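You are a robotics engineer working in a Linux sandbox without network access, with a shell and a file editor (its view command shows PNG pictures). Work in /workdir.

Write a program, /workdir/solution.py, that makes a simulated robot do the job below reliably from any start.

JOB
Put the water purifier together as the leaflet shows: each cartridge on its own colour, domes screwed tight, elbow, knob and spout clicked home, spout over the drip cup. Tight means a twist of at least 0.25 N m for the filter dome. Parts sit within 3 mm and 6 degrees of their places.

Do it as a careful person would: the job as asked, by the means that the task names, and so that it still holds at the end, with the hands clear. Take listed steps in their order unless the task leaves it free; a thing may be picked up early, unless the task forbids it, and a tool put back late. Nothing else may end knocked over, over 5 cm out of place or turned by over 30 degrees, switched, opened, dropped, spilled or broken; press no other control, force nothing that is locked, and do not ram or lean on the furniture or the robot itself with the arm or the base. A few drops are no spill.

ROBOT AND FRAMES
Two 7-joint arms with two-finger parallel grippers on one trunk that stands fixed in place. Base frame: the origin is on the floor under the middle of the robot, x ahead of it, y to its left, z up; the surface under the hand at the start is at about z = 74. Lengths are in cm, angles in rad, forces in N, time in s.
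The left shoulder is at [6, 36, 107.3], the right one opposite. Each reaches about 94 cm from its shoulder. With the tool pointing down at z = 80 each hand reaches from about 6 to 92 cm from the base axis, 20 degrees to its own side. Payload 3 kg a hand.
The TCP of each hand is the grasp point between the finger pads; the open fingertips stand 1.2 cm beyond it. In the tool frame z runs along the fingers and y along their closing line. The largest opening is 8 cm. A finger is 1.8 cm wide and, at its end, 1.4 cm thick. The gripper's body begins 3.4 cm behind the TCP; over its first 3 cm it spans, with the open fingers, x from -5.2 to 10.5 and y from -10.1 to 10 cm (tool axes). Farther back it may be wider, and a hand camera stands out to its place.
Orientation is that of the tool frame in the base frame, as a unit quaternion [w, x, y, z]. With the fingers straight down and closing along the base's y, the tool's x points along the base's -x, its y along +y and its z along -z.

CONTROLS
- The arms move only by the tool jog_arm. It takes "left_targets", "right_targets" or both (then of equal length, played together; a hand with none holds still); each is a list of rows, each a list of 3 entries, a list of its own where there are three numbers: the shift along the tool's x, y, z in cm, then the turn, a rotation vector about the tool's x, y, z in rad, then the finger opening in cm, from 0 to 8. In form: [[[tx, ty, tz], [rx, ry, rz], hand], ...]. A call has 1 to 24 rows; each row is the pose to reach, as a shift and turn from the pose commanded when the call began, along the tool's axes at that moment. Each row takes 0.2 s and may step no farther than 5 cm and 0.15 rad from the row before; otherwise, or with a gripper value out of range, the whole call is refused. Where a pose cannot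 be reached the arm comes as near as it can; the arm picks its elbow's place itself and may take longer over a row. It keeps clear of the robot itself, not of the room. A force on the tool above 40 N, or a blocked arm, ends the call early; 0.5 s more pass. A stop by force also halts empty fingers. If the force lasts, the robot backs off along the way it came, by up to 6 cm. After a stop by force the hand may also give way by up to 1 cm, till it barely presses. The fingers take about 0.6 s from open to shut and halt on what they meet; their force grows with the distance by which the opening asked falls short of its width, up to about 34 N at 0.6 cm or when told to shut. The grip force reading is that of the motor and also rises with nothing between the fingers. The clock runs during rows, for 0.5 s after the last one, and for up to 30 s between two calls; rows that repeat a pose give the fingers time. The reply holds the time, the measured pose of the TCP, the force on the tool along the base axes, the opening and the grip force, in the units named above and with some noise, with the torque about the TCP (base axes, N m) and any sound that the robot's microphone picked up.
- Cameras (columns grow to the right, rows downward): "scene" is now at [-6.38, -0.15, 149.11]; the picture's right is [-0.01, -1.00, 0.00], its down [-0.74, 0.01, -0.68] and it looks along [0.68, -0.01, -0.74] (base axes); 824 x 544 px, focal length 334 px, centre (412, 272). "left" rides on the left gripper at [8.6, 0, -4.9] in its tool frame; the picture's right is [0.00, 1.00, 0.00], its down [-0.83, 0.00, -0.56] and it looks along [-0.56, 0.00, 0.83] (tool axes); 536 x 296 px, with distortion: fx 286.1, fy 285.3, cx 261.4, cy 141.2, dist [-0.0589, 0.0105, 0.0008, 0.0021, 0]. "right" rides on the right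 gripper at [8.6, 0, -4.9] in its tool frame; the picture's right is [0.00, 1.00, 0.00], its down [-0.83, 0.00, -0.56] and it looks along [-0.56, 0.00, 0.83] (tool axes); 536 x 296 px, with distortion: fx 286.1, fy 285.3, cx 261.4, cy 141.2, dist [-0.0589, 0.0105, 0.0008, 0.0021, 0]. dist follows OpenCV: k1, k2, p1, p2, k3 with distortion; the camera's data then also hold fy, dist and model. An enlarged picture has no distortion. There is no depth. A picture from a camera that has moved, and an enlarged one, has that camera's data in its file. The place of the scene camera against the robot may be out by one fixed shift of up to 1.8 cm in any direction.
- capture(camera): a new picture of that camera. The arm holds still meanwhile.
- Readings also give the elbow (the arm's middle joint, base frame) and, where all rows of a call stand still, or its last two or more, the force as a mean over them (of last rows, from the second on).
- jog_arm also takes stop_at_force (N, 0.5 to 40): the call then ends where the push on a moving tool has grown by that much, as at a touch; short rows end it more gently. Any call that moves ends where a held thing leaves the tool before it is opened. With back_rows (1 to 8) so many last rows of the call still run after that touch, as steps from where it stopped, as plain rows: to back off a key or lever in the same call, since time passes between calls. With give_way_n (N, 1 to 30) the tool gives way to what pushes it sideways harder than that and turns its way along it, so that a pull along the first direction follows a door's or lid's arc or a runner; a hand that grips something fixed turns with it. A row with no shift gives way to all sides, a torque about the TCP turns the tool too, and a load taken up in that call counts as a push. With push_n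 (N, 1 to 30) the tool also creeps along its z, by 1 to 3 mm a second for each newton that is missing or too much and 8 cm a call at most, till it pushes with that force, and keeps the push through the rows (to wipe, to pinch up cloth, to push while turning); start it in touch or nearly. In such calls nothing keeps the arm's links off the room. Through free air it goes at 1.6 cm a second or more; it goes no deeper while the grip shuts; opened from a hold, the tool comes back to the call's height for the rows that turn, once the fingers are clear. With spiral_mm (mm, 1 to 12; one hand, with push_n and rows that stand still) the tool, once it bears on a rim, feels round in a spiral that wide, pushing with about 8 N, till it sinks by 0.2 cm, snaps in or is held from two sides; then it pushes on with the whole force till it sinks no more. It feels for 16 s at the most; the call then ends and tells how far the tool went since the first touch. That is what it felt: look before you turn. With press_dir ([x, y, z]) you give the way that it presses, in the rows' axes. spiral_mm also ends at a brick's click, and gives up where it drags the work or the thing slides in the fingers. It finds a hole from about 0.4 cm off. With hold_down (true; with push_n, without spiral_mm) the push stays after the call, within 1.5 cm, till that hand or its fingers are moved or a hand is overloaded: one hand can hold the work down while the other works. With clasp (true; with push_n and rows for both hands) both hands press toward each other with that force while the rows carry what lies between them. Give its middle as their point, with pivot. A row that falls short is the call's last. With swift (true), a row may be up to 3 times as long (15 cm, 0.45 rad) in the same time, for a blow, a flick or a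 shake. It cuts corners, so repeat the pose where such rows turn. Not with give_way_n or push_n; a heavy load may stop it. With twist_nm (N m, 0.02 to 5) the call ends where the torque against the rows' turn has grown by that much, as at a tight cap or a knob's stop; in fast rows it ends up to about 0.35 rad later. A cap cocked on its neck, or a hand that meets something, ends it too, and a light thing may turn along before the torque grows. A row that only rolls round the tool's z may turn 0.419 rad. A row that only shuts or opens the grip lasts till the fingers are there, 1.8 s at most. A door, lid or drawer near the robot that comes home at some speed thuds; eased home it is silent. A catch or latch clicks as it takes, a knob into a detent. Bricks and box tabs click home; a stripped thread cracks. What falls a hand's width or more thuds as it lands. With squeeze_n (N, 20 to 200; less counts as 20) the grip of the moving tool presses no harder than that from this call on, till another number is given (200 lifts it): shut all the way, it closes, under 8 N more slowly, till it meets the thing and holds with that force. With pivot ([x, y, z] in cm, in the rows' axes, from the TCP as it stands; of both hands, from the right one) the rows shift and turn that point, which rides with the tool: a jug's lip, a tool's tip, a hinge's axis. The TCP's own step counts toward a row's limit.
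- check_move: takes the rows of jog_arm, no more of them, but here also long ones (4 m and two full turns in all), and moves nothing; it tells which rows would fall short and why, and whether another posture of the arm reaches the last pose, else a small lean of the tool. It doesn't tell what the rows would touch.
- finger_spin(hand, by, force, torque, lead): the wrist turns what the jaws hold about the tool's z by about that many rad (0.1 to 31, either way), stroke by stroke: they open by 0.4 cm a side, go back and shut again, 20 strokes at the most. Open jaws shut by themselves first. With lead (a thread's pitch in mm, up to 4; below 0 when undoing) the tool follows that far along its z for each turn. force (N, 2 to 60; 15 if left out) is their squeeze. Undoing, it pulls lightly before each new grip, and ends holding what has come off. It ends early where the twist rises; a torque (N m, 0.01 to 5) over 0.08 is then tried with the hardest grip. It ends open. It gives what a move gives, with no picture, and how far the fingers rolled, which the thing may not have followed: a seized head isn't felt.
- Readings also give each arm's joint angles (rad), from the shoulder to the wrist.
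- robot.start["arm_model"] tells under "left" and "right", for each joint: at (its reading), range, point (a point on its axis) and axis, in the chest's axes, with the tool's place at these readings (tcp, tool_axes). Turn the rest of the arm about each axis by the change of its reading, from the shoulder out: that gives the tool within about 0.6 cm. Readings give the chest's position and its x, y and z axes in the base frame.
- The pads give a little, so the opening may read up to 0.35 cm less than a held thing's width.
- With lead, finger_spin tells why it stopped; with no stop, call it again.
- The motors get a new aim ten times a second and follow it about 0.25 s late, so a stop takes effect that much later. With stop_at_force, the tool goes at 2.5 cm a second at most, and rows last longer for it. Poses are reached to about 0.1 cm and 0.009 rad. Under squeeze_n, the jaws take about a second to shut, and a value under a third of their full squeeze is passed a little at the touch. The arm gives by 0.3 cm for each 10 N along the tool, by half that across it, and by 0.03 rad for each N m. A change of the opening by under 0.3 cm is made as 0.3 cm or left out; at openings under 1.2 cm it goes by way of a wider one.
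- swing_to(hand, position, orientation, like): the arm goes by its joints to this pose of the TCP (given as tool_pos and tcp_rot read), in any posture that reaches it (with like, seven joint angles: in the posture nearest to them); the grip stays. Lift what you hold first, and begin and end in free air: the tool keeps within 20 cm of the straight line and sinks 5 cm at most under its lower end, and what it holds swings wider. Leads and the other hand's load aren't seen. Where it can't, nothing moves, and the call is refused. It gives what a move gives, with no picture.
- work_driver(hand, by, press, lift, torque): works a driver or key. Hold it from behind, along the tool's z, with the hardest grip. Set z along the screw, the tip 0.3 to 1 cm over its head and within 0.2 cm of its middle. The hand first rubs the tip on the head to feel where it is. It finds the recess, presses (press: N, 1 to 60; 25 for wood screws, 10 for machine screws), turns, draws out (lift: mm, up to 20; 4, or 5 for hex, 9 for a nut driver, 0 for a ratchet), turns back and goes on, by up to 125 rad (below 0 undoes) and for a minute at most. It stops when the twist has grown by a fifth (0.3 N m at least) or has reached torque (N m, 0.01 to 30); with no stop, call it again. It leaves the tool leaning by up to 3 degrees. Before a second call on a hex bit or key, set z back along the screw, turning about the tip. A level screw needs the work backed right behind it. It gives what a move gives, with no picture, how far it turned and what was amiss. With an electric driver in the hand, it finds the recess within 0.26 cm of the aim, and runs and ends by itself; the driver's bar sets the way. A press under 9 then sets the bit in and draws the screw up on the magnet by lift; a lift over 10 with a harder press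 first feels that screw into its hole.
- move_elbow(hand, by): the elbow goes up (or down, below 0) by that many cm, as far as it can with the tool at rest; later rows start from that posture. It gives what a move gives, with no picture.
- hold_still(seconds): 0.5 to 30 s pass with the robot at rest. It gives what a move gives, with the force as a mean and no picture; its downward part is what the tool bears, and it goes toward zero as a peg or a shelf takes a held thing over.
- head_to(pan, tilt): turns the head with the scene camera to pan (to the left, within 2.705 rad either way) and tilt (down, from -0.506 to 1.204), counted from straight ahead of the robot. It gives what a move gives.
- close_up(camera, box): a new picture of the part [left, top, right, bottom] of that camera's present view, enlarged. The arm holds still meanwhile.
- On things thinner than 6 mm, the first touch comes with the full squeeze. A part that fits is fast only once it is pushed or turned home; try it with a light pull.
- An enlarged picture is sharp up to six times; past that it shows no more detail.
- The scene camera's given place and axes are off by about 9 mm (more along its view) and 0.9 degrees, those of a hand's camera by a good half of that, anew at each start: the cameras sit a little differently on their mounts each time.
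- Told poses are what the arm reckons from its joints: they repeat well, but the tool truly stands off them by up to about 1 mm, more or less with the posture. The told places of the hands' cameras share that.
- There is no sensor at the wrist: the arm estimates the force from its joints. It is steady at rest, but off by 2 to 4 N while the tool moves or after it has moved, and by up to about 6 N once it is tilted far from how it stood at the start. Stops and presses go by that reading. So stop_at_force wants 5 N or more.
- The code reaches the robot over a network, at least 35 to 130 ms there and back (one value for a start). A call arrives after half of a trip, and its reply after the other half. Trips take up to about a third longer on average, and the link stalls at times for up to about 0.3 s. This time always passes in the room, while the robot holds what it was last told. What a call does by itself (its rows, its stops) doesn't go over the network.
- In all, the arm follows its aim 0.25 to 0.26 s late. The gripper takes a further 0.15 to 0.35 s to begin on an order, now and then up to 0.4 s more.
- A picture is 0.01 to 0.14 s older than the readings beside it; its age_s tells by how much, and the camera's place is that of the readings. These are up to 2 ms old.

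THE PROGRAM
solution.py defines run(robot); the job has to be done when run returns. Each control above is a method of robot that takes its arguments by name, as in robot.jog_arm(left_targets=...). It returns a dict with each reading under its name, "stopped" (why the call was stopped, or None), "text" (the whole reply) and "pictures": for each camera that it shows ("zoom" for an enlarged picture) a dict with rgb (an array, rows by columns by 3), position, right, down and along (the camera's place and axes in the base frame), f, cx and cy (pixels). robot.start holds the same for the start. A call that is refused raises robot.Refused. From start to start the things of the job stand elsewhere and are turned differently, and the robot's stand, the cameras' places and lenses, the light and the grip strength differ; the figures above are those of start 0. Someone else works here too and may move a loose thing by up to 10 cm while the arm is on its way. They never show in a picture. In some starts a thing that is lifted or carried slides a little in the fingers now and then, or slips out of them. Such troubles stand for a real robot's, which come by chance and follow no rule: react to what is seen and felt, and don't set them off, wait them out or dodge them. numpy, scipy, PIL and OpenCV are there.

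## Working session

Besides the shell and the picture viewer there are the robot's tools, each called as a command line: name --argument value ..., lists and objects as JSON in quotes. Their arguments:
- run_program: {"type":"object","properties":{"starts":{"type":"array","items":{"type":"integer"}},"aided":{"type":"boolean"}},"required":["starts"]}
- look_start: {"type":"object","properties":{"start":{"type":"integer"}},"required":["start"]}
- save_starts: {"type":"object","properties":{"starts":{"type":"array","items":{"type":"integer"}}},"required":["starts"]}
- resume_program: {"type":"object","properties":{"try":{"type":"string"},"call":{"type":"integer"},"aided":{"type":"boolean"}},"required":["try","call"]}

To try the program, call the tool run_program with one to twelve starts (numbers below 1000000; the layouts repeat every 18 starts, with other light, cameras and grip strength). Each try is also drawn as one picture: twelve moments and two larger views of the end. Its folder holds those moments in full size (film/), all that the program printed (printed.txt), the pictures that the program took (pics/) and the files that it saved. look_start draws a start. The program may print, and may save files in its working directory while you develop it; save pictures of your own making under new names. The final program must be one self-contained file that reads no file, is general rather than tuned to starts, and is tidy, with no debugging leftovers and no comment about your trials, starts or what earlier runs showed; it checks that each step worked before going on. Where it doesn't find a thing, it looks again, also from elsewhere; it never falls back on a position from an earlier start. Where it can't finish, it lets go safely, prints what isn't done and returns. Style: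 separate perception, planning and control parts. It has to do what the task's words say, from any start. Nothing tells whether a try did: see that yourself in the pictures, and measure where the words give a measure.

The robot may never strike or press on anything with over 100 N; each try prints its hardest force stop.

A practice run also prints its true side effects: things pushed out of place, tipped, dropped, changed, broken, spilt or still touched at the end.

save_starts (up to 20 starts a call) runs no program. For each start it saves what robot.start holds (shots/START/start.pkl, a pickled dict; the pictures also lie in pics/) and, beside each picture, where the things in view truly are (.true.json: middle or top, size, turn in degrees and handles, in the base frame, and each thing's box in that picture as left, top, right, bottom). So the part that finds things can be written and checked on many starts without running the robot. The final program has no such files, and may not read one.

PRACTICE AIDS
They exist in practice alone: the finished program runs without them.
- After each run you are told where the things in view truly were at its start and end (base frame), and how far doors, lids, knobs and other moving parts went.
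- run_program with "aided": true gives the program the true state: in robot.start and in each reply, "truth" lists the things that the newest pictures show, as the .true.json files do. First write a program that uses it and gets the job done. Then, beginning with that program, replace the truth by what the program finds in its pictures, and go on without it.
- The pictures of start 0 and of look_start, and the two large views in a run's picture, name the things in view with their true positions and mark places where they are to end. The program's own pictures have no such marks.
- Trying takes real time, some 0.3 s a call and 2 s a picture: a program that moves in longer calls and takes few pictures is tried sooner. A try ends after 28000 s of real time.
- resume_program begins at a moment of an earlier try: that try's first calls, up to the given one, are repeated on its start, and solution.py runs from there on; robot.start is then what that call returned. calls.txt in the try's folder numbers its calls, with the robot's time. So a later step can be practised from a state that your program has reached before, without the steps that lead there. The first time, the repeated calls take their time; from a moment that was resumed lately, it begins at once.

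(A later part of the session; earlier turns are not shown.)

```bash
cd /workdir && ls && wc -l src/*.py
```

```text
build.py
exp
pics
runs
shots
solution.py
src
start0
survey.py
    96 src/a_maths.py
   215 src/b_shape.py
   231 src/c_parts.py
   177 src/d_view.py
   193 src/e_fit.py
   138 src/f_arm.py
   288 src/g_world.py
   340 src/h_plan.py
   182 src/i_rig.py
   223 src/j_sight.py
    50 src/z_dev.py
  2133 total
```

```bash
cd /workdir && cat build.py && cat src/a_maths.py src/b_shape.py
```

```text
"python3 build.py [final | exp/main.py]"
import glob,sys
final=sys.argv[1:]==['final']
parts=[]
for f in sorted(glob.glob('/workdir/src/*.py')):
    if final and f.endswith('z_dev.py'): continue
    s=open(f).read()
    if final: s=''.join(l for l in s.splitlines(True) if not l.rstrip().endswith('# DEV'))
    parts.append(s.strip('\n'))
if sys.argv[1:] and not final: parts.append(open(sys.argv[1]).read())
open('/workdir/solution.py','w').write('\n\n\n'.join(parts)+'\n')
import functools
import itertools
from collections import namedtuple

import cv2
import numpy as np
from scipy.spatial.transform import Rotation

# ======================================================================================
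# Geometry helpers (lengths in cm, angles in rad, poses as 4 x 4 matrices)
# ======================================================================================

EX, EY, EZ = np.eye(3)
TABLE_Z = 74.0
HANDS = ("left", "right")


def norm(v):
    return np.sqrt(np.sum(np.square(v), axis=-1))


def unit(v):
    v = np.asarray(v, float)
    return v / np.maximum(norm(v), 1e-12)[..., None]


def turn(vectors):
    """Rotation matrices of rotation vectors."""
    vectors = np.array(vectors, float)
    return Rotation.from_rotvec(vectors.reshape(-1, 3)).as_matrix().reshape(vectors.shape + (3,))


def turn_vector(matrices):
    """Rotation vectors of rotation matrices."""
    matrices = np.array(matrices, float)
    return Rotation.from_matrix(matrices.reshape(-1, 3, 3)).as_rotvec().reshape(matrices.shape[:-1])


def pose(place=(0, 0, 0), axes=np.eye(3)):
    place, axes = np.asarray(place, float), np.asarray(axes, float)
    out = np.zeros(np.broadcast_shapes(place.shape[:-1], axes.shape[:-2]) + (4, 4))
    out[..., :3, :3], out[..., :3, 3], out[..., 3, 3] = axes, place, 1.0
    return out


def spin(angle, axis=EZ):
    """Poses that only turn about an axis through the origin."""
    return pose(axes=turn(np.multiply.outer(angle, axis)))


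def inverse(frame):
    back = np.swapaxes(frame[..., :3, :3], -1, -2)
    return pose(-(back @ frame[..., :3, 3:])[..., 0], back)


def apply(frame, points):
    """Points (n x 3) carried by one pose or by a stack of poses."""
    points = np.asarray(points, float)
    moved = points @ np.swapaxes(frame[..., :3, :3], -1, -2)
    return moved + (frame[..., :3, 3] if points.ndim == 1 else frame[..., None, :3, 3])


def frame_along(axis, origin=(0, 0, 0)):
    """A pose whose z runs along the axis."""
    z = unit(axis)
    x = unit(np.cross(EY if abs(z[1]) < 0.9 else EZ, z))
    return pose(origin, np.column_stack([x, np.cross(z, x), z]))


def nudged(frame, step, centre=None):
    """Poses after a shift (first three numbers) and a turn about the centre (last three)."""
    step, centre = np.asarray(step, float), frame[..., :3, 3] if centre is None else centre
    rotation = turn(step[..., 3:])
    return pose(centre + step[..., :3] - (rotation @ centre[..., None])[..., 0], rotation) @ frame


def blend(start, end, shares):
    """Poses on the straight way between two poses."""
    shares = np.asarray(shares, float)[:, None]
    twist = turn_vector(end[:3, :3] @ start[:3, :3].T)
    return pose(start[:3, 3] + shares * (end[:3, 3] - start[:3, 3]), turn(shares * twist) @ start[:3, :3])


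def unspun(frame, like):
    """The pose turned about its own z so that it comes nearest to the other."""
    twist = inverse(like) @ frame
    return frame @ spin(-np.arctan2(twist[1, 0] - twist[0, 1], twist[0, 0] + twist[1, 1]))


def angle_between(a, b):
    return np.arccos(np.clip(np.sum(unit(a) * unit(b), axis=-1), -1, 1))


def ramp(value, zero, one):
    """0 at the one bound, 1 at the other, straight in between."""
    return np.clip((value - zero) / (one - zero), 0, 1)
# ======================================================================================
# Shapes: turned solids and boxes, with what a camera sees of them
# ======================================================================================

Solid = namedtuple("Solid", "frame half radius")      # a box; with a radius a cylinder along its z, or a ball
Template = namedtuple("Template", "points tangents colours")
EDGE_COUNT, SKIN_COUNT, HALO_COUNT = 80, 32, 24       # the points of a template, in this order
ROUND = 360                                           # the fold of a shape that is simply round
COLOURS = ("white", "black", "slate", "orange", "blue", "red", "deck", "wood", "metal", "glass", "felt", "table")


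def cylinder(radius, low, high, frame=np.eye(4)):
    return Solid(frame @ pose((0, 0, (low + high) / 2)), np.array([0, 0, (high - low) / 2]), radius)


def cuboid(low, high, frame=np.eye(4)):
    low, high = np.asarray(low, float), np.asarray(high, float)
    return Solid(frame @ pose((low + high) / 2), (high - low) / 2, 0.0)


def ball(centre, radius):
    return Solid(pose(centre), np.zeros(3), radius)


def carried(frame, solids):
    return [solid._replace(frame=frame @ solid.frame) for solid in solids]


def distances(solid, points):
    """Signed distances of points from a solid."""
    if not solid.half[2]:
        return norm(points - solid.frame[:3, 3]) - solid.radius
    beyond = np.abs((points - solid.frame[:3, 3]) @ solid.frame[:3, :3]) - solid.half
    x, y, z = beyond[..., 0], beyond[..., 1], beyond[..., 2]
    side = np.hypot(np.maximum(x, 0), np.maximum(y, 0)) + np.minimum(np.maximum(x, y), 0) - solid.radius
    return np.hypot(np.maximum(side, 0), np.maximum(z, 0)) + np.minimum(np.maximum(side, z), 0)


def hull_points(solid, spacing=2.5):
    """Points round the sides of a solid."""
    if solid.radius:
        angles = np.linspace(0, 2 * np.pi, 12 if solid.radius > 1 else 6, endpoint=False)
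        around = solid.radius * np.column_stack([np.cos(angles), np.sin(angles)])
    else:
        around = solid.half[:2] * np.array([(1, 1), (1, -1), (-1, -1), (-1, 1)])
    levels = np.linspace(-solid.half[2], solid.half[2], int(2 * solid.half[2] / spacing) + 2)
    return apply(solid.frame, np.array([(x, y, z) for z in levels for x, y in around]))


def spread_over(count, total):
    return (np.arange(count) * total) // count


def evenly_seen(rows, eye, count):
    """So many of the rows, whose points lie as far apart as they can when seen from the eye, in order round it."""
    if not len(rows):
        return np.zeros((count, rows.shape[1]))
    rays = unit(rows[:, :3] - eye)
    closeness, chosen = np.full(len(rows), -1.0), []
    for _ in range(min(count, len(rows))):
        chosen.append(closeness.argmin())
        closeness = np.maximum(closeness, rays @ rays[chosen[-1]])
    x, y, _ = ((rays[chosen] - rays[chosen].mean(0)) @ frame_along(rays.mean(0))[:3, :3]).T
    return rows[chosen][np.argsort(np.arctan2(y, x))][spread_over(count, len(chosen))]


class Shape:
    """A rigid body built of turned profiles and boxes, in its own frame."""

    def __init__(self, fold=1, blur=0.0):
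        self.blur = blur                     # how far from its outline its edges may show, as on bright metal
        self.fold = fold                     # how often its looks repeat round its z
        self.cones = np.zeros((0, 11))       # origin, axis, r0, z0, r1, z1, opaque
        self.boxes = []
        self.edges = np.zeros((0, 7))        # point, tangent, whether it is sharp enough to measure by
        self.skin = np.zeros((0, 4))         # point, colour
        self.solids = []
        self.templates = {}

    def add_edges(self, points, tangents, sharp=True):
        self.edges = np.vstack([self.edges, np.column_stack([points, tangents, np.full(len(points), sharp)])])

    def add_skin(self, points, colour):
        if colour:
            self.skin = np.vstack([self.skin, np.column_stack([points, np.full(len(points), COLOURS.index(colour))])])

    def circle(self, radius, z, frame=np.eye(4)):
        angles = np.linspace(0, 2 * np.pi, int(np.clip(radius * 20, 8, 48)), endpoint=False) + z
        outward = np.column_stack([np.cos(angles), np.sin(angles), 0 * angles])
        self.add_edges(apply(frame, radius * outward + z * EZ), np.cross(EZ, outward) @ frame[:3, :3].T)
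        return self

    def lathe(self, profile, colour=None, frame=np.eye(4), soft=(), opaque=True):
        """Adds a profile of (radius, z) points; the corners listed in soft show no edge."""
        for index, (radius, z) in enumerate(profile):
            if radius > 0 and index not in soft:
                self.circle(radius, z, frame)
        for (r0, z0), (r1, z1) in zip(profile, profile[1:]):
            self.cones = np.vstack([self.cones, [*frame[:3, 3], *frame[:3, 2], r0, z0, r1, z1, opaque]])
            length = np.hypot(r1 - r0, z1 - z0)
            count = int(np.clip(3 * length * (r0 + r1), 6, 40))
            share, angles = np.linspace(0.2, 0.8, count), 2.4 * np.arange(count)
            radii = r0 + share * (r1 - r0)
            points = np.column_stack([radii * np.cos(angles), radii * np.sin(angles), z0 + share * (z1 - z0)])
            self.add_skin(apply(frame, points), colour if length > 0.3 else None)
        return self

    def box(self, low, high, colour=None, sharp=True):
        """Adds a box that shows the edges of its top."""
        low, high = np.asarray(low, float), np.asarray(high, float)
        self.boxes.append((low, high))
        corners = np.array([(low[0], low[1], high[2]), (high[0], low[1], high[2]), high, (low[0], high[1], high[2])])
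        for start, end in zip(corners, np.roll(corners, 1, 0)):
            count = max(int(norm(end - start) / 0.7), 1)
            shares = (np.arange(count)[:, None] + 0.5) / count
            self.add_edges(start + shares * (end - start), np.tile(unit(end - start), (count, 1)), sharp)
        xs, ys = (np.linspace(low[i], high[i], int((high[i] - low[i]) / 2) + 3)[1:-1] for i in (0, 1))
        self.add_skin(np.array([(x, y, high[2]) for x in xs for y in ys]), colour)
        self.solids.append(cuboid(low, high))
        return self

    def finish(self, *solids):
        """Completes the shape; the solids wrap it, for keeping clear of it."""
        self.solids += solids
        self.hull = np.vstack([hull_points(solid) for solid in self.solids])
        self.centre = (self.hull.min(0) + self.hull.max(0)) / 2
        self.size = norm(self.hull - self.centre).max()
        volumes = [np.prod(solid.half + (solid.radius, solid.radius, 0)) for solid in self.solids]
        self.balance = np.average([solid.frame[:3, 3] for solid in self.solids], 0, volumes)
        return self

    def outline(self, eye):
        """The edges that show from the eye, with the limbs of the round parts."""
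        edges = [self.edges]
        for cone in self.cones:
            origin, axis, (r0, z0, r1, z1) = cone[:3], cone[3:6], cone[6:10]
            if abs(z1 - z0) < 0.35:
                continue
            height = (eye - origin) @ axis
            radial = eye - origin - height * axis
            cosine = (r0 + (r1 - r0) * (height - z0) / (z1 - z0)) / max(norm(radial), 1e-6)
            if abs(cosine) > 0.95:
                continue
            count = int(np.clip(abs(z1 - z0) * norm(radial) / norm(eye - origin) / 0.2, 1, 20))
            shares = (np.arange(count)[:, None] + 0.5) / count
            for side in (-1, 1):
                out = cosine * unit(radial) + side * np.sqrt(1 - cosine ** 2) * np.cross(axis, unit(radial))
                start, end = origin + r0 * out + z0 * axis, origin + r1 * out + z1 * axis
                edges.append(np.column_stack([start + shares * (end - start),
                                              np.tile([*unit(end - start), 1], (count, 1))]))
        edges = np.vstack(edges)
        return edges[~self.hides(edges[:, :3], eye)]

    def hides(self, points, eye, glass_too=False):
        """Which of the points the shape hides from the eye."""
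        length, slack = norm(eye - points), 0.1
        rays = (eye - points) / length[:, None]
        hidden = np.zeros(len(points), bool)
        cones = self.cones[(self.cones[:, 10] > 0) | glass_too]
        with np.errstate(divide="ignore", invalid="ignore"):
            if len(cones):
                axis, (r0, z0, r1, z1) = cones[:, 3:6], cones[:, 6:10].T
                offset = points[:, None] - cones[:, :3]
                z, dz = np.einsum("psk,sk->ps", offset, axis), rays @ axis.T
                a, b = 1 - dz ** 2, np.einsum("psk,pk->ps", offset, rays) - z * dz
                c = np.einsum("psk,psk->ps", offset, offset) - z ** 2
                flat = np.abs(z1 - z0) < 1e-6
                t = (z0 - z) / dz
                reach = np.sqrt(np.maximum(a * t ** 2 + 2 * b * t + c, 0))
                hit = flat & (t > slack) & (t < length[:, None]) & ((reach - r0) * (reach - r1) < 0)
                slope = (r1 - r0) / np.where(flat, 1, z1 - z0)
                radius = r0 + slope * (z - z0)
                a, b, c = a - (slope * dz) ** 2, b - radius * slope * dz, c - radius ** 2
                root = np.sqrt(b * b - a * c)
                for t in ((-b - root) / a, (-b + root) / a):
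                    level = z + t * dz
                    hit |= ~flat & (t > slack) & (t < length[:, None]) & ((level - z0) * (level - z1) < 0)
                hidden |= hit.any(1)
            for low, high in self.boxes:
                first, second = (low - points) / rays, (high - points) / rays
                enter, leave = np.minimum(first, second).max(1), np.maximum(first, second).min(1)
                hidden |= (enter < leave) & (leave > slack) & (enter < length)
        return hidden

    def template(self, aspect):
        """Points on the edges, on the skin and just outside the shape, as seen from an aspect."""
        if aspect not in self.templates:
            rise, bearing, far = aspect // 1000 - 10, aspect // 10 % 100 - 20, aspect % 10
            rise = np.clip(rise * 0.2, -1.56, 1.56)
            bearing = bearing * 0.2 / max(np.cos(rise), 0.1)
            way = np.array([np.cos(rise) * np.cos(bearing), np.cos(rise) * np.sin(bearing), np.sin(rise)])
            eye = self.centre + way * max(np.exp(0.6 * far), 1.5 * self.size)
            edges = self.outline(eye)
            skin = self.skin[~self.hides(self.skin[:, :3], eye)]
            across = unit(np.cross(edges[:, 3:6], eye - edges[:, :3])) * (0.3 + 0.03 * self.size)
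            halo = np.vstack([edges[:, :3] + across, edges[:, :3] - across])
            halo = halo[~self.hides(2 * halo - eye, eye, glass_too=True)]
            edges, skin, halo = (evenly_seen(rows, eye, count)
                                 for rows, count in ((edges, EDGE_COUNT), (skin, SKIN_COUNT), (halo, HALO_COUNT)))
            nearest = norm(halo[:, None] - skin[:, :3]).argmin(1)
            self.templates[aspect] = Template(np.vstack([edges[:, :3], skin[:, :3], halo]).T.astype(np.float32),
                                              edges[:, 3:6].T.astype(np.float32),
                                              np.r_[skin[:, 3], skin[nearest, 3]].astype(int))
        return self.templates[aspect]

    def as_seen(self, poses, eye):
        """For each pose a template, and the pose that carries the template's points."""
        eyes = apply(inverse(poses), eye) - self.centre
        bearing, rise = np.arctan2(eyes[:, 1], eyes[:, 0]), np.round(np.arcsin(unit(eyes)[:, 2]) / 0.2)
        repeats = np.round(bearing * self.fold / (2 * np.pi)) * 2 * np.pi / self.fold
        poses, bearing = poses @ spin(repeats), np.round((bearing - repeats) * np.maximum(np.cos(rise * 0.2), 0.1) / 0.2)
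        far = np.clip(np.round(np.log(norm(eyes)) / 0.6), 4, 8)
        aspects, which = np.unique(((rise + 10) * 1000 + (bearing + 20) * 10 + far).astype(int), return_inverse=True)
        stacks = zip(*(self.template(int(aspect)) for aspect in aspects))
        return Template(*(np.stack(stack)[which] for stack in stacks)), poses
```

```bash
cd /workdir && cat src/c_parts.py
```

```text
# ======================================================================================
# The kit: what its parts look like, how they come to rest and how they can be gripped
# ======================================================================================

# Places on the purifier's base, from the middle of its footprint: x to the right, y to the back.
DECK = 2.8
NECKS = [pose((x, 4.5, 4.6)) for x in (-10, 0, 10)]
ELBOW_SOCKET, SPOUT_SOCKET = pose((-11.5, -5.3, 4.2)), pose((11.5, -5.3, 4.2))
KNOB_STEM, CUP_RIM = pose((-4.5, -5.3, 3.2)), pose((4.0, -5.3, DECK))
PAINT_RADII = (3.1, 3.7)
RING_PLACES = [pose((x, 0, 1.5)) for x in (-7.5, 0, 7.5)]
BOARD_HOLES = [pose((x, 0, 1.75)) for x in (14.8, 20.0, 25.2)]
BLOCK_HOLES = [pose((0, y, 2.17)) for y in (-3.35, 3.35)]
RING_RADIUS, RING_WALL = 2.55, 0.52
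CARTRIDGE_HEIGHT, DOME_HEIGHT, CUP_HEIGHT, GRID_STEP = 8.5, 12.4, 1.8, 0.6
DOME_SINK, THREAD_LEAD_MM = 1.3, 3.0      # how far a dome screws down its neck, and the thread's pitch


def base_shape():
    shape = Shape(blur=0.15).box((-14.85, -9.35, 0), (14.85, 9.35, DECK), "deck", sharp=False)
    solids = [cuboid((-15, -9.5, 0), (15, 9.5, DECK - 0.2))]
    for neck in NECKS:
        for radius in PAINT_RADII:
            shape.circle(radius, -1.78, neck)
        shape.lathe([(2.27, -1.8), (2.27, -0.2), (2.1, 0), (0, 0)], None, neck, soft=(0, 1))
        shape.lathe([(0.55, 0), (0.55, 1.2), (0.3, 1.6), (0, 1.6)], None, neck, soft=(0, 1))
        solids += [cylinder(2.27, -1.8, 0, neck), cylinder(0.55, 0, 1.6, neck)]
    for socket in (ELBOW_SOCKET, SPOUT_SOCKET):
        shape.lathe([(1.2, -1.4), (1.2, 0), (0.85, 0), (0.62, -0.3), (0.62, -1.4)], None, socket, soft=(3, 4))
        solids.append(cylinder(1.2, -1.4, 0, socket))
    shape.lathe([(1.3, -0.4), (1.3, 0), (0.4, 0), (0.4, 0.9), (0.25, 1.1), (0, 1.1)], None, KNOB_STEM, soft=(2, 3))
    shape.lathe([(3.2, 0), (3.2, 0.5), (3.0, 0.5), (2.8, 0)], None, CUP_RIM, soft=(0, 3))
    return shape.finish(*solids, cylinder(1.3, -0.4, 0, KNOB_STEM), cylinder(0.4, 0, 1.1, KNOB_STEM),
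                        cylinder(3.2, 0, 0.5, CUP_RIM))


def holed(shape, holes):
    for hole in holes:
        shape.circle(0.65, 0, hole)
    return shape.finish()


def board_shape():
    shape = Shape().box((-11.2, -4, 0), (33.8, 4, 0.6), "wood").box((12.3, -2.5, 0), (27.6, 2.5, 1.75), "wood")
    for y in (-1.1, 1.1):
        shape.box((-10.7, y - 0.35, 0), (10.7, y + 0.35, 1.5))
    return holed(shape, BOARD_HOLES)


def ring_shape():
    angles = np.linspace(0, 2 * np.pi, 9)
    profile = [(RING_RADIUS + RING_WALL / 2 * np.cos(a), RING_WALL / 2 * (1 + np.sin(a))) for a in angles]
    shape = Shape(ROUND).lathe(profile, soft=(1, 2, 3, 5, 6, 7, 8))
    around = np.linspace(0, 2 * np.pi, SKIN_COUNT, endpoint=False)
    shape.add_skin(RING_RADIUS * np.column_stack([np.cos(around), np.sin(around), 0 * around]) + 0.5 * EZ, "black")
    return shape.finish(cylinder(RING_RADIUS + RING_WALL / 2, 0, RING_WALL))


def cartridge_shape(end_colour, side_colour):
    top = CARTRIDGE_HEIGHT
    shape = Shape(ROUND).lathe([(1.85, 0), (1.85, top - 0.1)], side_colour, soft=(1,))
    shape.lathe([(1.85, top - 0.1), (1.77, top), (0.78, top)], end_colour, soft=(0,))
    shape.lathe([(1.85, 0), (0.78, 0)], end_colour, soft=(0,))
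    shape.lathe([(0.78, top), (0.62, top - 0.25), (0.62, 0.25), (0.78, 0)], soft=(0, 1, 2, 3))
    return shape.finish(cylinder(1.85, 0, top))


def stopper_shape():
    profile = [(0, -1), (0.4, -1), (0.56, -0.8), (0.56, 0), (1.5, 0), (1.5, 0.4), (0.65, 0.4), (0.65, 1.5),
               (0.52, 1.65), (0, 1.65)]
    return Shape(ROUND).lathe(profile, "blue", soft=(2, 7)).finish(
        cylinder(0.45, -1, 0), cylinder(1.5, 0, 0.4), cylinder(0.62, 0.4, 1.62))


def dome_shape():
    shape = Shape(ROUND).lathe([(2.3, 1.8), (2.3, 0), (2.79, 0), (2.79, 1.8), (2.3, 1.8)], "white", soft=(4,))
    shape.lathe([(2.5, 1.8), (2.5, 9.86)], "glass", soft=(0, 1), opaque=False)
    shape.lathe([(0, 9.86), (2.71, 9.86), (2.71, 12.0), (2.41, DOME_HEIGHT), (0, DOME_HEIGHT)], "white", soft=(2,))
    return shape.finish(cylinder(2.77, 0, DOME_HEIGHT))


def knob_shape():
    shape = Shape(ROUND).lathe([(0.42, 1.2), (0.42, 0), (1.46, 0), (1.46, 1.75), (1.17, 1.95), (0, 1.95)], "red",
                              soft=(0, 3))
    return shape.finish(cylinder(1.46, 0, 1.95))


def elbow_shape():
    outlet = frame_along(EX, (0, 0, 2.2))
    shape = Shape().lathe([(0, -1.2), (0.45, -1.2), (0.59, -0.9), (0.59, 0), (1.05, 0), (1.05, 3.03), (0.8, 3.3),
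                           (0, 3.3)], "blue", soft=(2,))
    shape.lathe([(0.8, 0.7), (0.8, 2.4), (0.67, 2.4)], "blue", outlet, soft=(0, 2))
    shape.lathe([(0.67, 2.4), (0.67, 2.8), (0, 2.8)], "white", outlet, soft=(0,))
    return shape.finish(cylinder(0.55, -1.2, 0), cylinder(1.05, 0, 3.3), cylinder(0.78, 0, 2.8, outlet))


def cup_shape():
    profile = [(0, 0), (2.7, 0), (2.7, CUP_HEIGHT), (2.4, CUP_HEIGHT), (2.4, 0.4), (0, 0.4)]
    return Shape(ROUND).lathe(profile, "slate").finish(cylinder(2.7, 0, CUP_HEIGHT))


def grid_shape():
    profile = [(0, 0), (2.3, 0), (2.3, GRID_STEP), (2.7, GRID_STEP), (2.7, 0.9), (0.6, 0.9), (0.6, 2.0), (0.48, 2.15),
               (0, 2.15)]
    shape = Shape(12).lathe(profile, "metal", soft=(1, 2, 5, 6))
    for frame, z in itertools.product(spin(np.arange(12) * np.pi / 6), (0, 0.9)):
        shape.circle(0.22, z, frame @ pose((1.47, 0, 0)))
    return shape.finish(cylinder(2.3, 0, GRID_STEP), cylinder(2.7, GRID_STEP, 0.9), cylinder(0.6, 0.9, 2.15))


def spout_shape():
    shape = Shape(blur=0.3).lathe([(0, -1.2), (0.4, -1.2), (0.55, -0.9), (0.55, 0), (2.1, 0), (2.1, 0.32), (1.15, 0.32),
                           (1.15, 2.23), (0.9, 2.43), (0, 2.43)], "metal", soft=(2, 3, 6, 7))
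    rise = [(1.95 * (1 - np.cos(a)), 0, 8.55 + 1.95 * np.sin(a)) for a in np.radians([0, 30, 60, 90])]
    fall = [(6.26 + 1.24 * np.sin(a), 0, 9.26 + 1.24 * np.cos(a)) for a in np.radians([0, 45, 90])]
    line = np.array([(0, 0, 2.43), *rise, *fall, (7.5, 0, 8.15)])
    solids = [cylinder(0.5, -1.2, 0), cylinder(2.1, 0, 0.32), cylinder(1.15, 0.32, 2.43)]
    for index, (start, end) in enumerate(zip(line, line[1:])):
        frame, length = frame_along(end - start, start), norm(end - start)
        shape.lathe([(0.45, 0), (0.45, length)], "metal", frame, soft=(0,) if index == len(line) - 2 else (0, 1))
        solids.append(cylinder(0.45, 0, length, frame))
    return shape.finish(*solids)


# A grip: the tool's pose on the part, the width held, the opening to come and go with, how far the hand
# backs off along its fingers before it rises, how much it is disliked, and whether it may put the part home.
Grip = namedtuple("Grip", "frame width opening back cost final")
DOWN = pose(axes=np.diag([-1.0, 1.0, -1.0]))


def grip(height, lean, width, room, final=False, cost=0.0, out=0.0, side=0.0, bearing=0, back=0.0):
    """A grip across the part's axis. The hand leans from that axis by so many degrees, below 0 with its camera under."""
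    frame = spin(np.radians(bearing)) @ pose((out * np.sign(lean), side, height)) @ spin(np.radians(lean), EY) @ DOWN
    return Grip(frame, width, min(width + room, 8.0), back, cost, final)


def top_grips(heights, width, room, most=25):
    """Grips from above; heights gives the TCP's height for each lean."""
    return [grip(height, sign * lean, width, room, lean <= most)
            for lean, height in heights.items() for sign in ((1, -1) if lean else (1,))]


def side_grips(height, leans, width, room, **rest):
    return [grip(height, sign * lean, width, room, **rest) for lean in leans for sign in (1, -1)]


def tilted(degrees, axis=EY):
    return spin(np.radians(degrees), axis)


class Kind:
    """A kind of part: its shape, the ways it lies on a flat top, and its grips."""

    def __init__(self, name, shape, rests=(np.eye(4),), grips=(), squeeze=20, usual=1, flops=(), plug=False,
                 reversible=False, slack=0.0):
        self.name, self.shape, self.grips, self.squeeze = name, shape, list(grips), squeeze
        self.slack = slack                                                # how far the fingers may graze its support
        self.plug = plug                                                  # it can stand in a hole
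        self.rests = [self.grounded(rest) for rest in rests]
        self.usual_rests = self.rests[:usual]                             # the others come about only by a fall
        self.flops = [(self.grounded(rest), self.rests[index]) for rest, index in flops]   # let go so, it falls so
        self.symmetries = spin(np.arange(24 if shape.fold > 1 else 1) * np.pi / 12)
        if reversible:
            self.symmetries = np.vstack([self.symmetries, pose(2 * shape.centre) @ tilted(180) @ self.symmetries])

    def grounded(self, rest):
        """The pose moved so that the part's middle is over the origin and its lowest point at height 0."""
        return pose((*-apply(rest, self.shape.centre)[:2], -apply(rest, self.shape.hull)[:, 2].min())) @ rest

    def headings(self, rest, step):
        """The turns about the vertical that make a rest pose look different."""
        fold = self.shape.fold if abs(rest[2, 2]) > 0.999 else 1
        return spin(np.arange(0, 2 * np.pi / fold - 1e-6, step))


def cartridge_kind(colour, side_colour):
    grips = top_grips({0: 7.3, 20: 7.3}, 3.7, 2.0) + side_grips(6.6, (45, 60, 90), 3.7, 2.0, cost=0.3)
    return Kind(f"{colour} cartridge", cartridge_shape(colour, side_colour), [tilted(0), tilted(90)], grips,
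                reversible=True)


def elbow_grips():
    grips = []
    for (bearing, side), shy in itertools.product(((90, -0.875), (-90, 0.875)), (0, 0.3)):
        place = dict(width=3.85, room=1.4, bearing=bearing, side=side)
        grips += [grip(2.6, 0, final=True, **place)] * (not shy)
        grips += [grip(2.3, lean, out=0.7 + shy, final=lean in (-38, -45), cost=0.5 + 3 * shy, **place)
                  for lean in (65, 45, -38, -45, -55)]
        grips += [grip(2.2, lean, out=0.6 + shy, cost=3 * shy, **place) for lean in (90, -90, 115, -70)]
    return grips


def spout_grips():
    grips = []
    for bearing in (0, 180):
        grips.append(Grip(pose((0.3, 0, 9.3)) @ tilted(bearing, EZ) @ DOWN, 0.9, 3.0, 0.0, 0.0, True))
        grips += [grip(4.6, lean, 0.9, 2.2, out=0.3, bearing=bearing + 90, back=4.0)
                  for lean in (-45, -55, -65, 70, 100, -100, 125)]
    return grips


BASE = Kind("purifier base", base_shape())
BOARD = Kind("board", board_shape())
BLOCK = Kind("block", holed(Shape().box((-4, -5.5, 0), (4, 5.5, 2.17), "wood"), BLOCK_HOLES))
LEAFLET = Kind("leaflet", Shape().box((-21, 0, -0.3), (21, 30, 0), "white").finish(), [tilted(60, EX)])
RING = Kind("sealing ring", ring_shape(), squeeze=200, slack=0.6,
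            grips=[grip(1.27, 0, 0.45, 1.55, final=True, side=side) for side in (RING_RADIUS, -RING_RADIUS)])
CARTRIDGES = {colour: cartridge_kind(colour, side)
              for colour, side in (("white", "felt"), ("black", "black"), ("orange", "orange"))}
STOPPER = Kind("stopper", stopper_shape(), [tilted(0), tilted(43), tilted(127), tilted(180)],
               top_grips({0: 1.75, 20: 1.98, 40: 2.0}, 1.3, 1.5, most=40)
               + side_grips(0.2, (82, 97, 112, 135), 3.0, 1.6, out=0.35, cost=0.5),
               squeeze=200, usual=3, flops=[(tilted(62), 1)])
DOME = Kind("filter dome", dome_shape(), [tilted(0), tilted(90.3), tilted(180)],
            top_grips({0: 11.1, 20: 11.1}, 5.4, 2.0, most=0) + side_grips(10.9, (35, 45, 60), 5.4, 2.0)
            + side_grips(6.0, (65, 90, 115, 130), 5.0, 2.2, cost=0.5) + side_grips(1.2, (135,), 5.6, 2.0, cost=0.5),
            squeeze=200, usual=2)
KNOB = Kind("knob", knob_shape(), [tilted(0), tilted(90), tilted(180)],
            top_grips({0: 1.45, 12: 1.6, 25: 1.7, 45: 1.7}, 2.9, 1.6)
            + side_grips(0.9, (60, 90), 2.9, 1.6, out=0.2, cost=0.5) + side_grips(0.3, (135,), 2.9, 1.6, cost=0.5),
            squeeze=200)
ELBOW = Kind("hose elbow", elbow_shape(), [tilted(90 * side, EX) @ tilted(-5 * side, EZ) for side in (1, -1)],
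             elbow_grips(), squeeze=200, usual=2, plug=True)
CUP = Kind("drip cup", cup_shape(), [tilted(0), tilted(90), tilted(180)],
           top_grips({0: 1.95, 12: 2.1, 25: 2.2, 45: 1.7}, 5.4, 1.6) + side_grips(0.1, (135,), 5.4, 1.6, cost=0.5))
GRID = Kind("drip grid", grid_shape(), [tilted(0), tilted(151)],
            top_grips({0: 2.25, 12: 2.4, 25: 2.5, 45: 2.55}, 1.2, 1.8)
            + side_grips(0.5, (105, 120), 5.4, 1.6, out=0.3, cost=0.5), squeeze=200, flops=[(tilted(62), 0)])
SPOUT = Kind("spout", spout_shape(), [tilted(99, EX), tilted(-99, EX)],
             spout_grips(), squeeze=200, usual=2, plug=True)
KIT = [*CARTRIDGES.values(), *[DOME] * 3, *[RING] * 3, ELBOW, *[STOPPER] * 3, KNOB, CUP, GRID, SPOUT]
```

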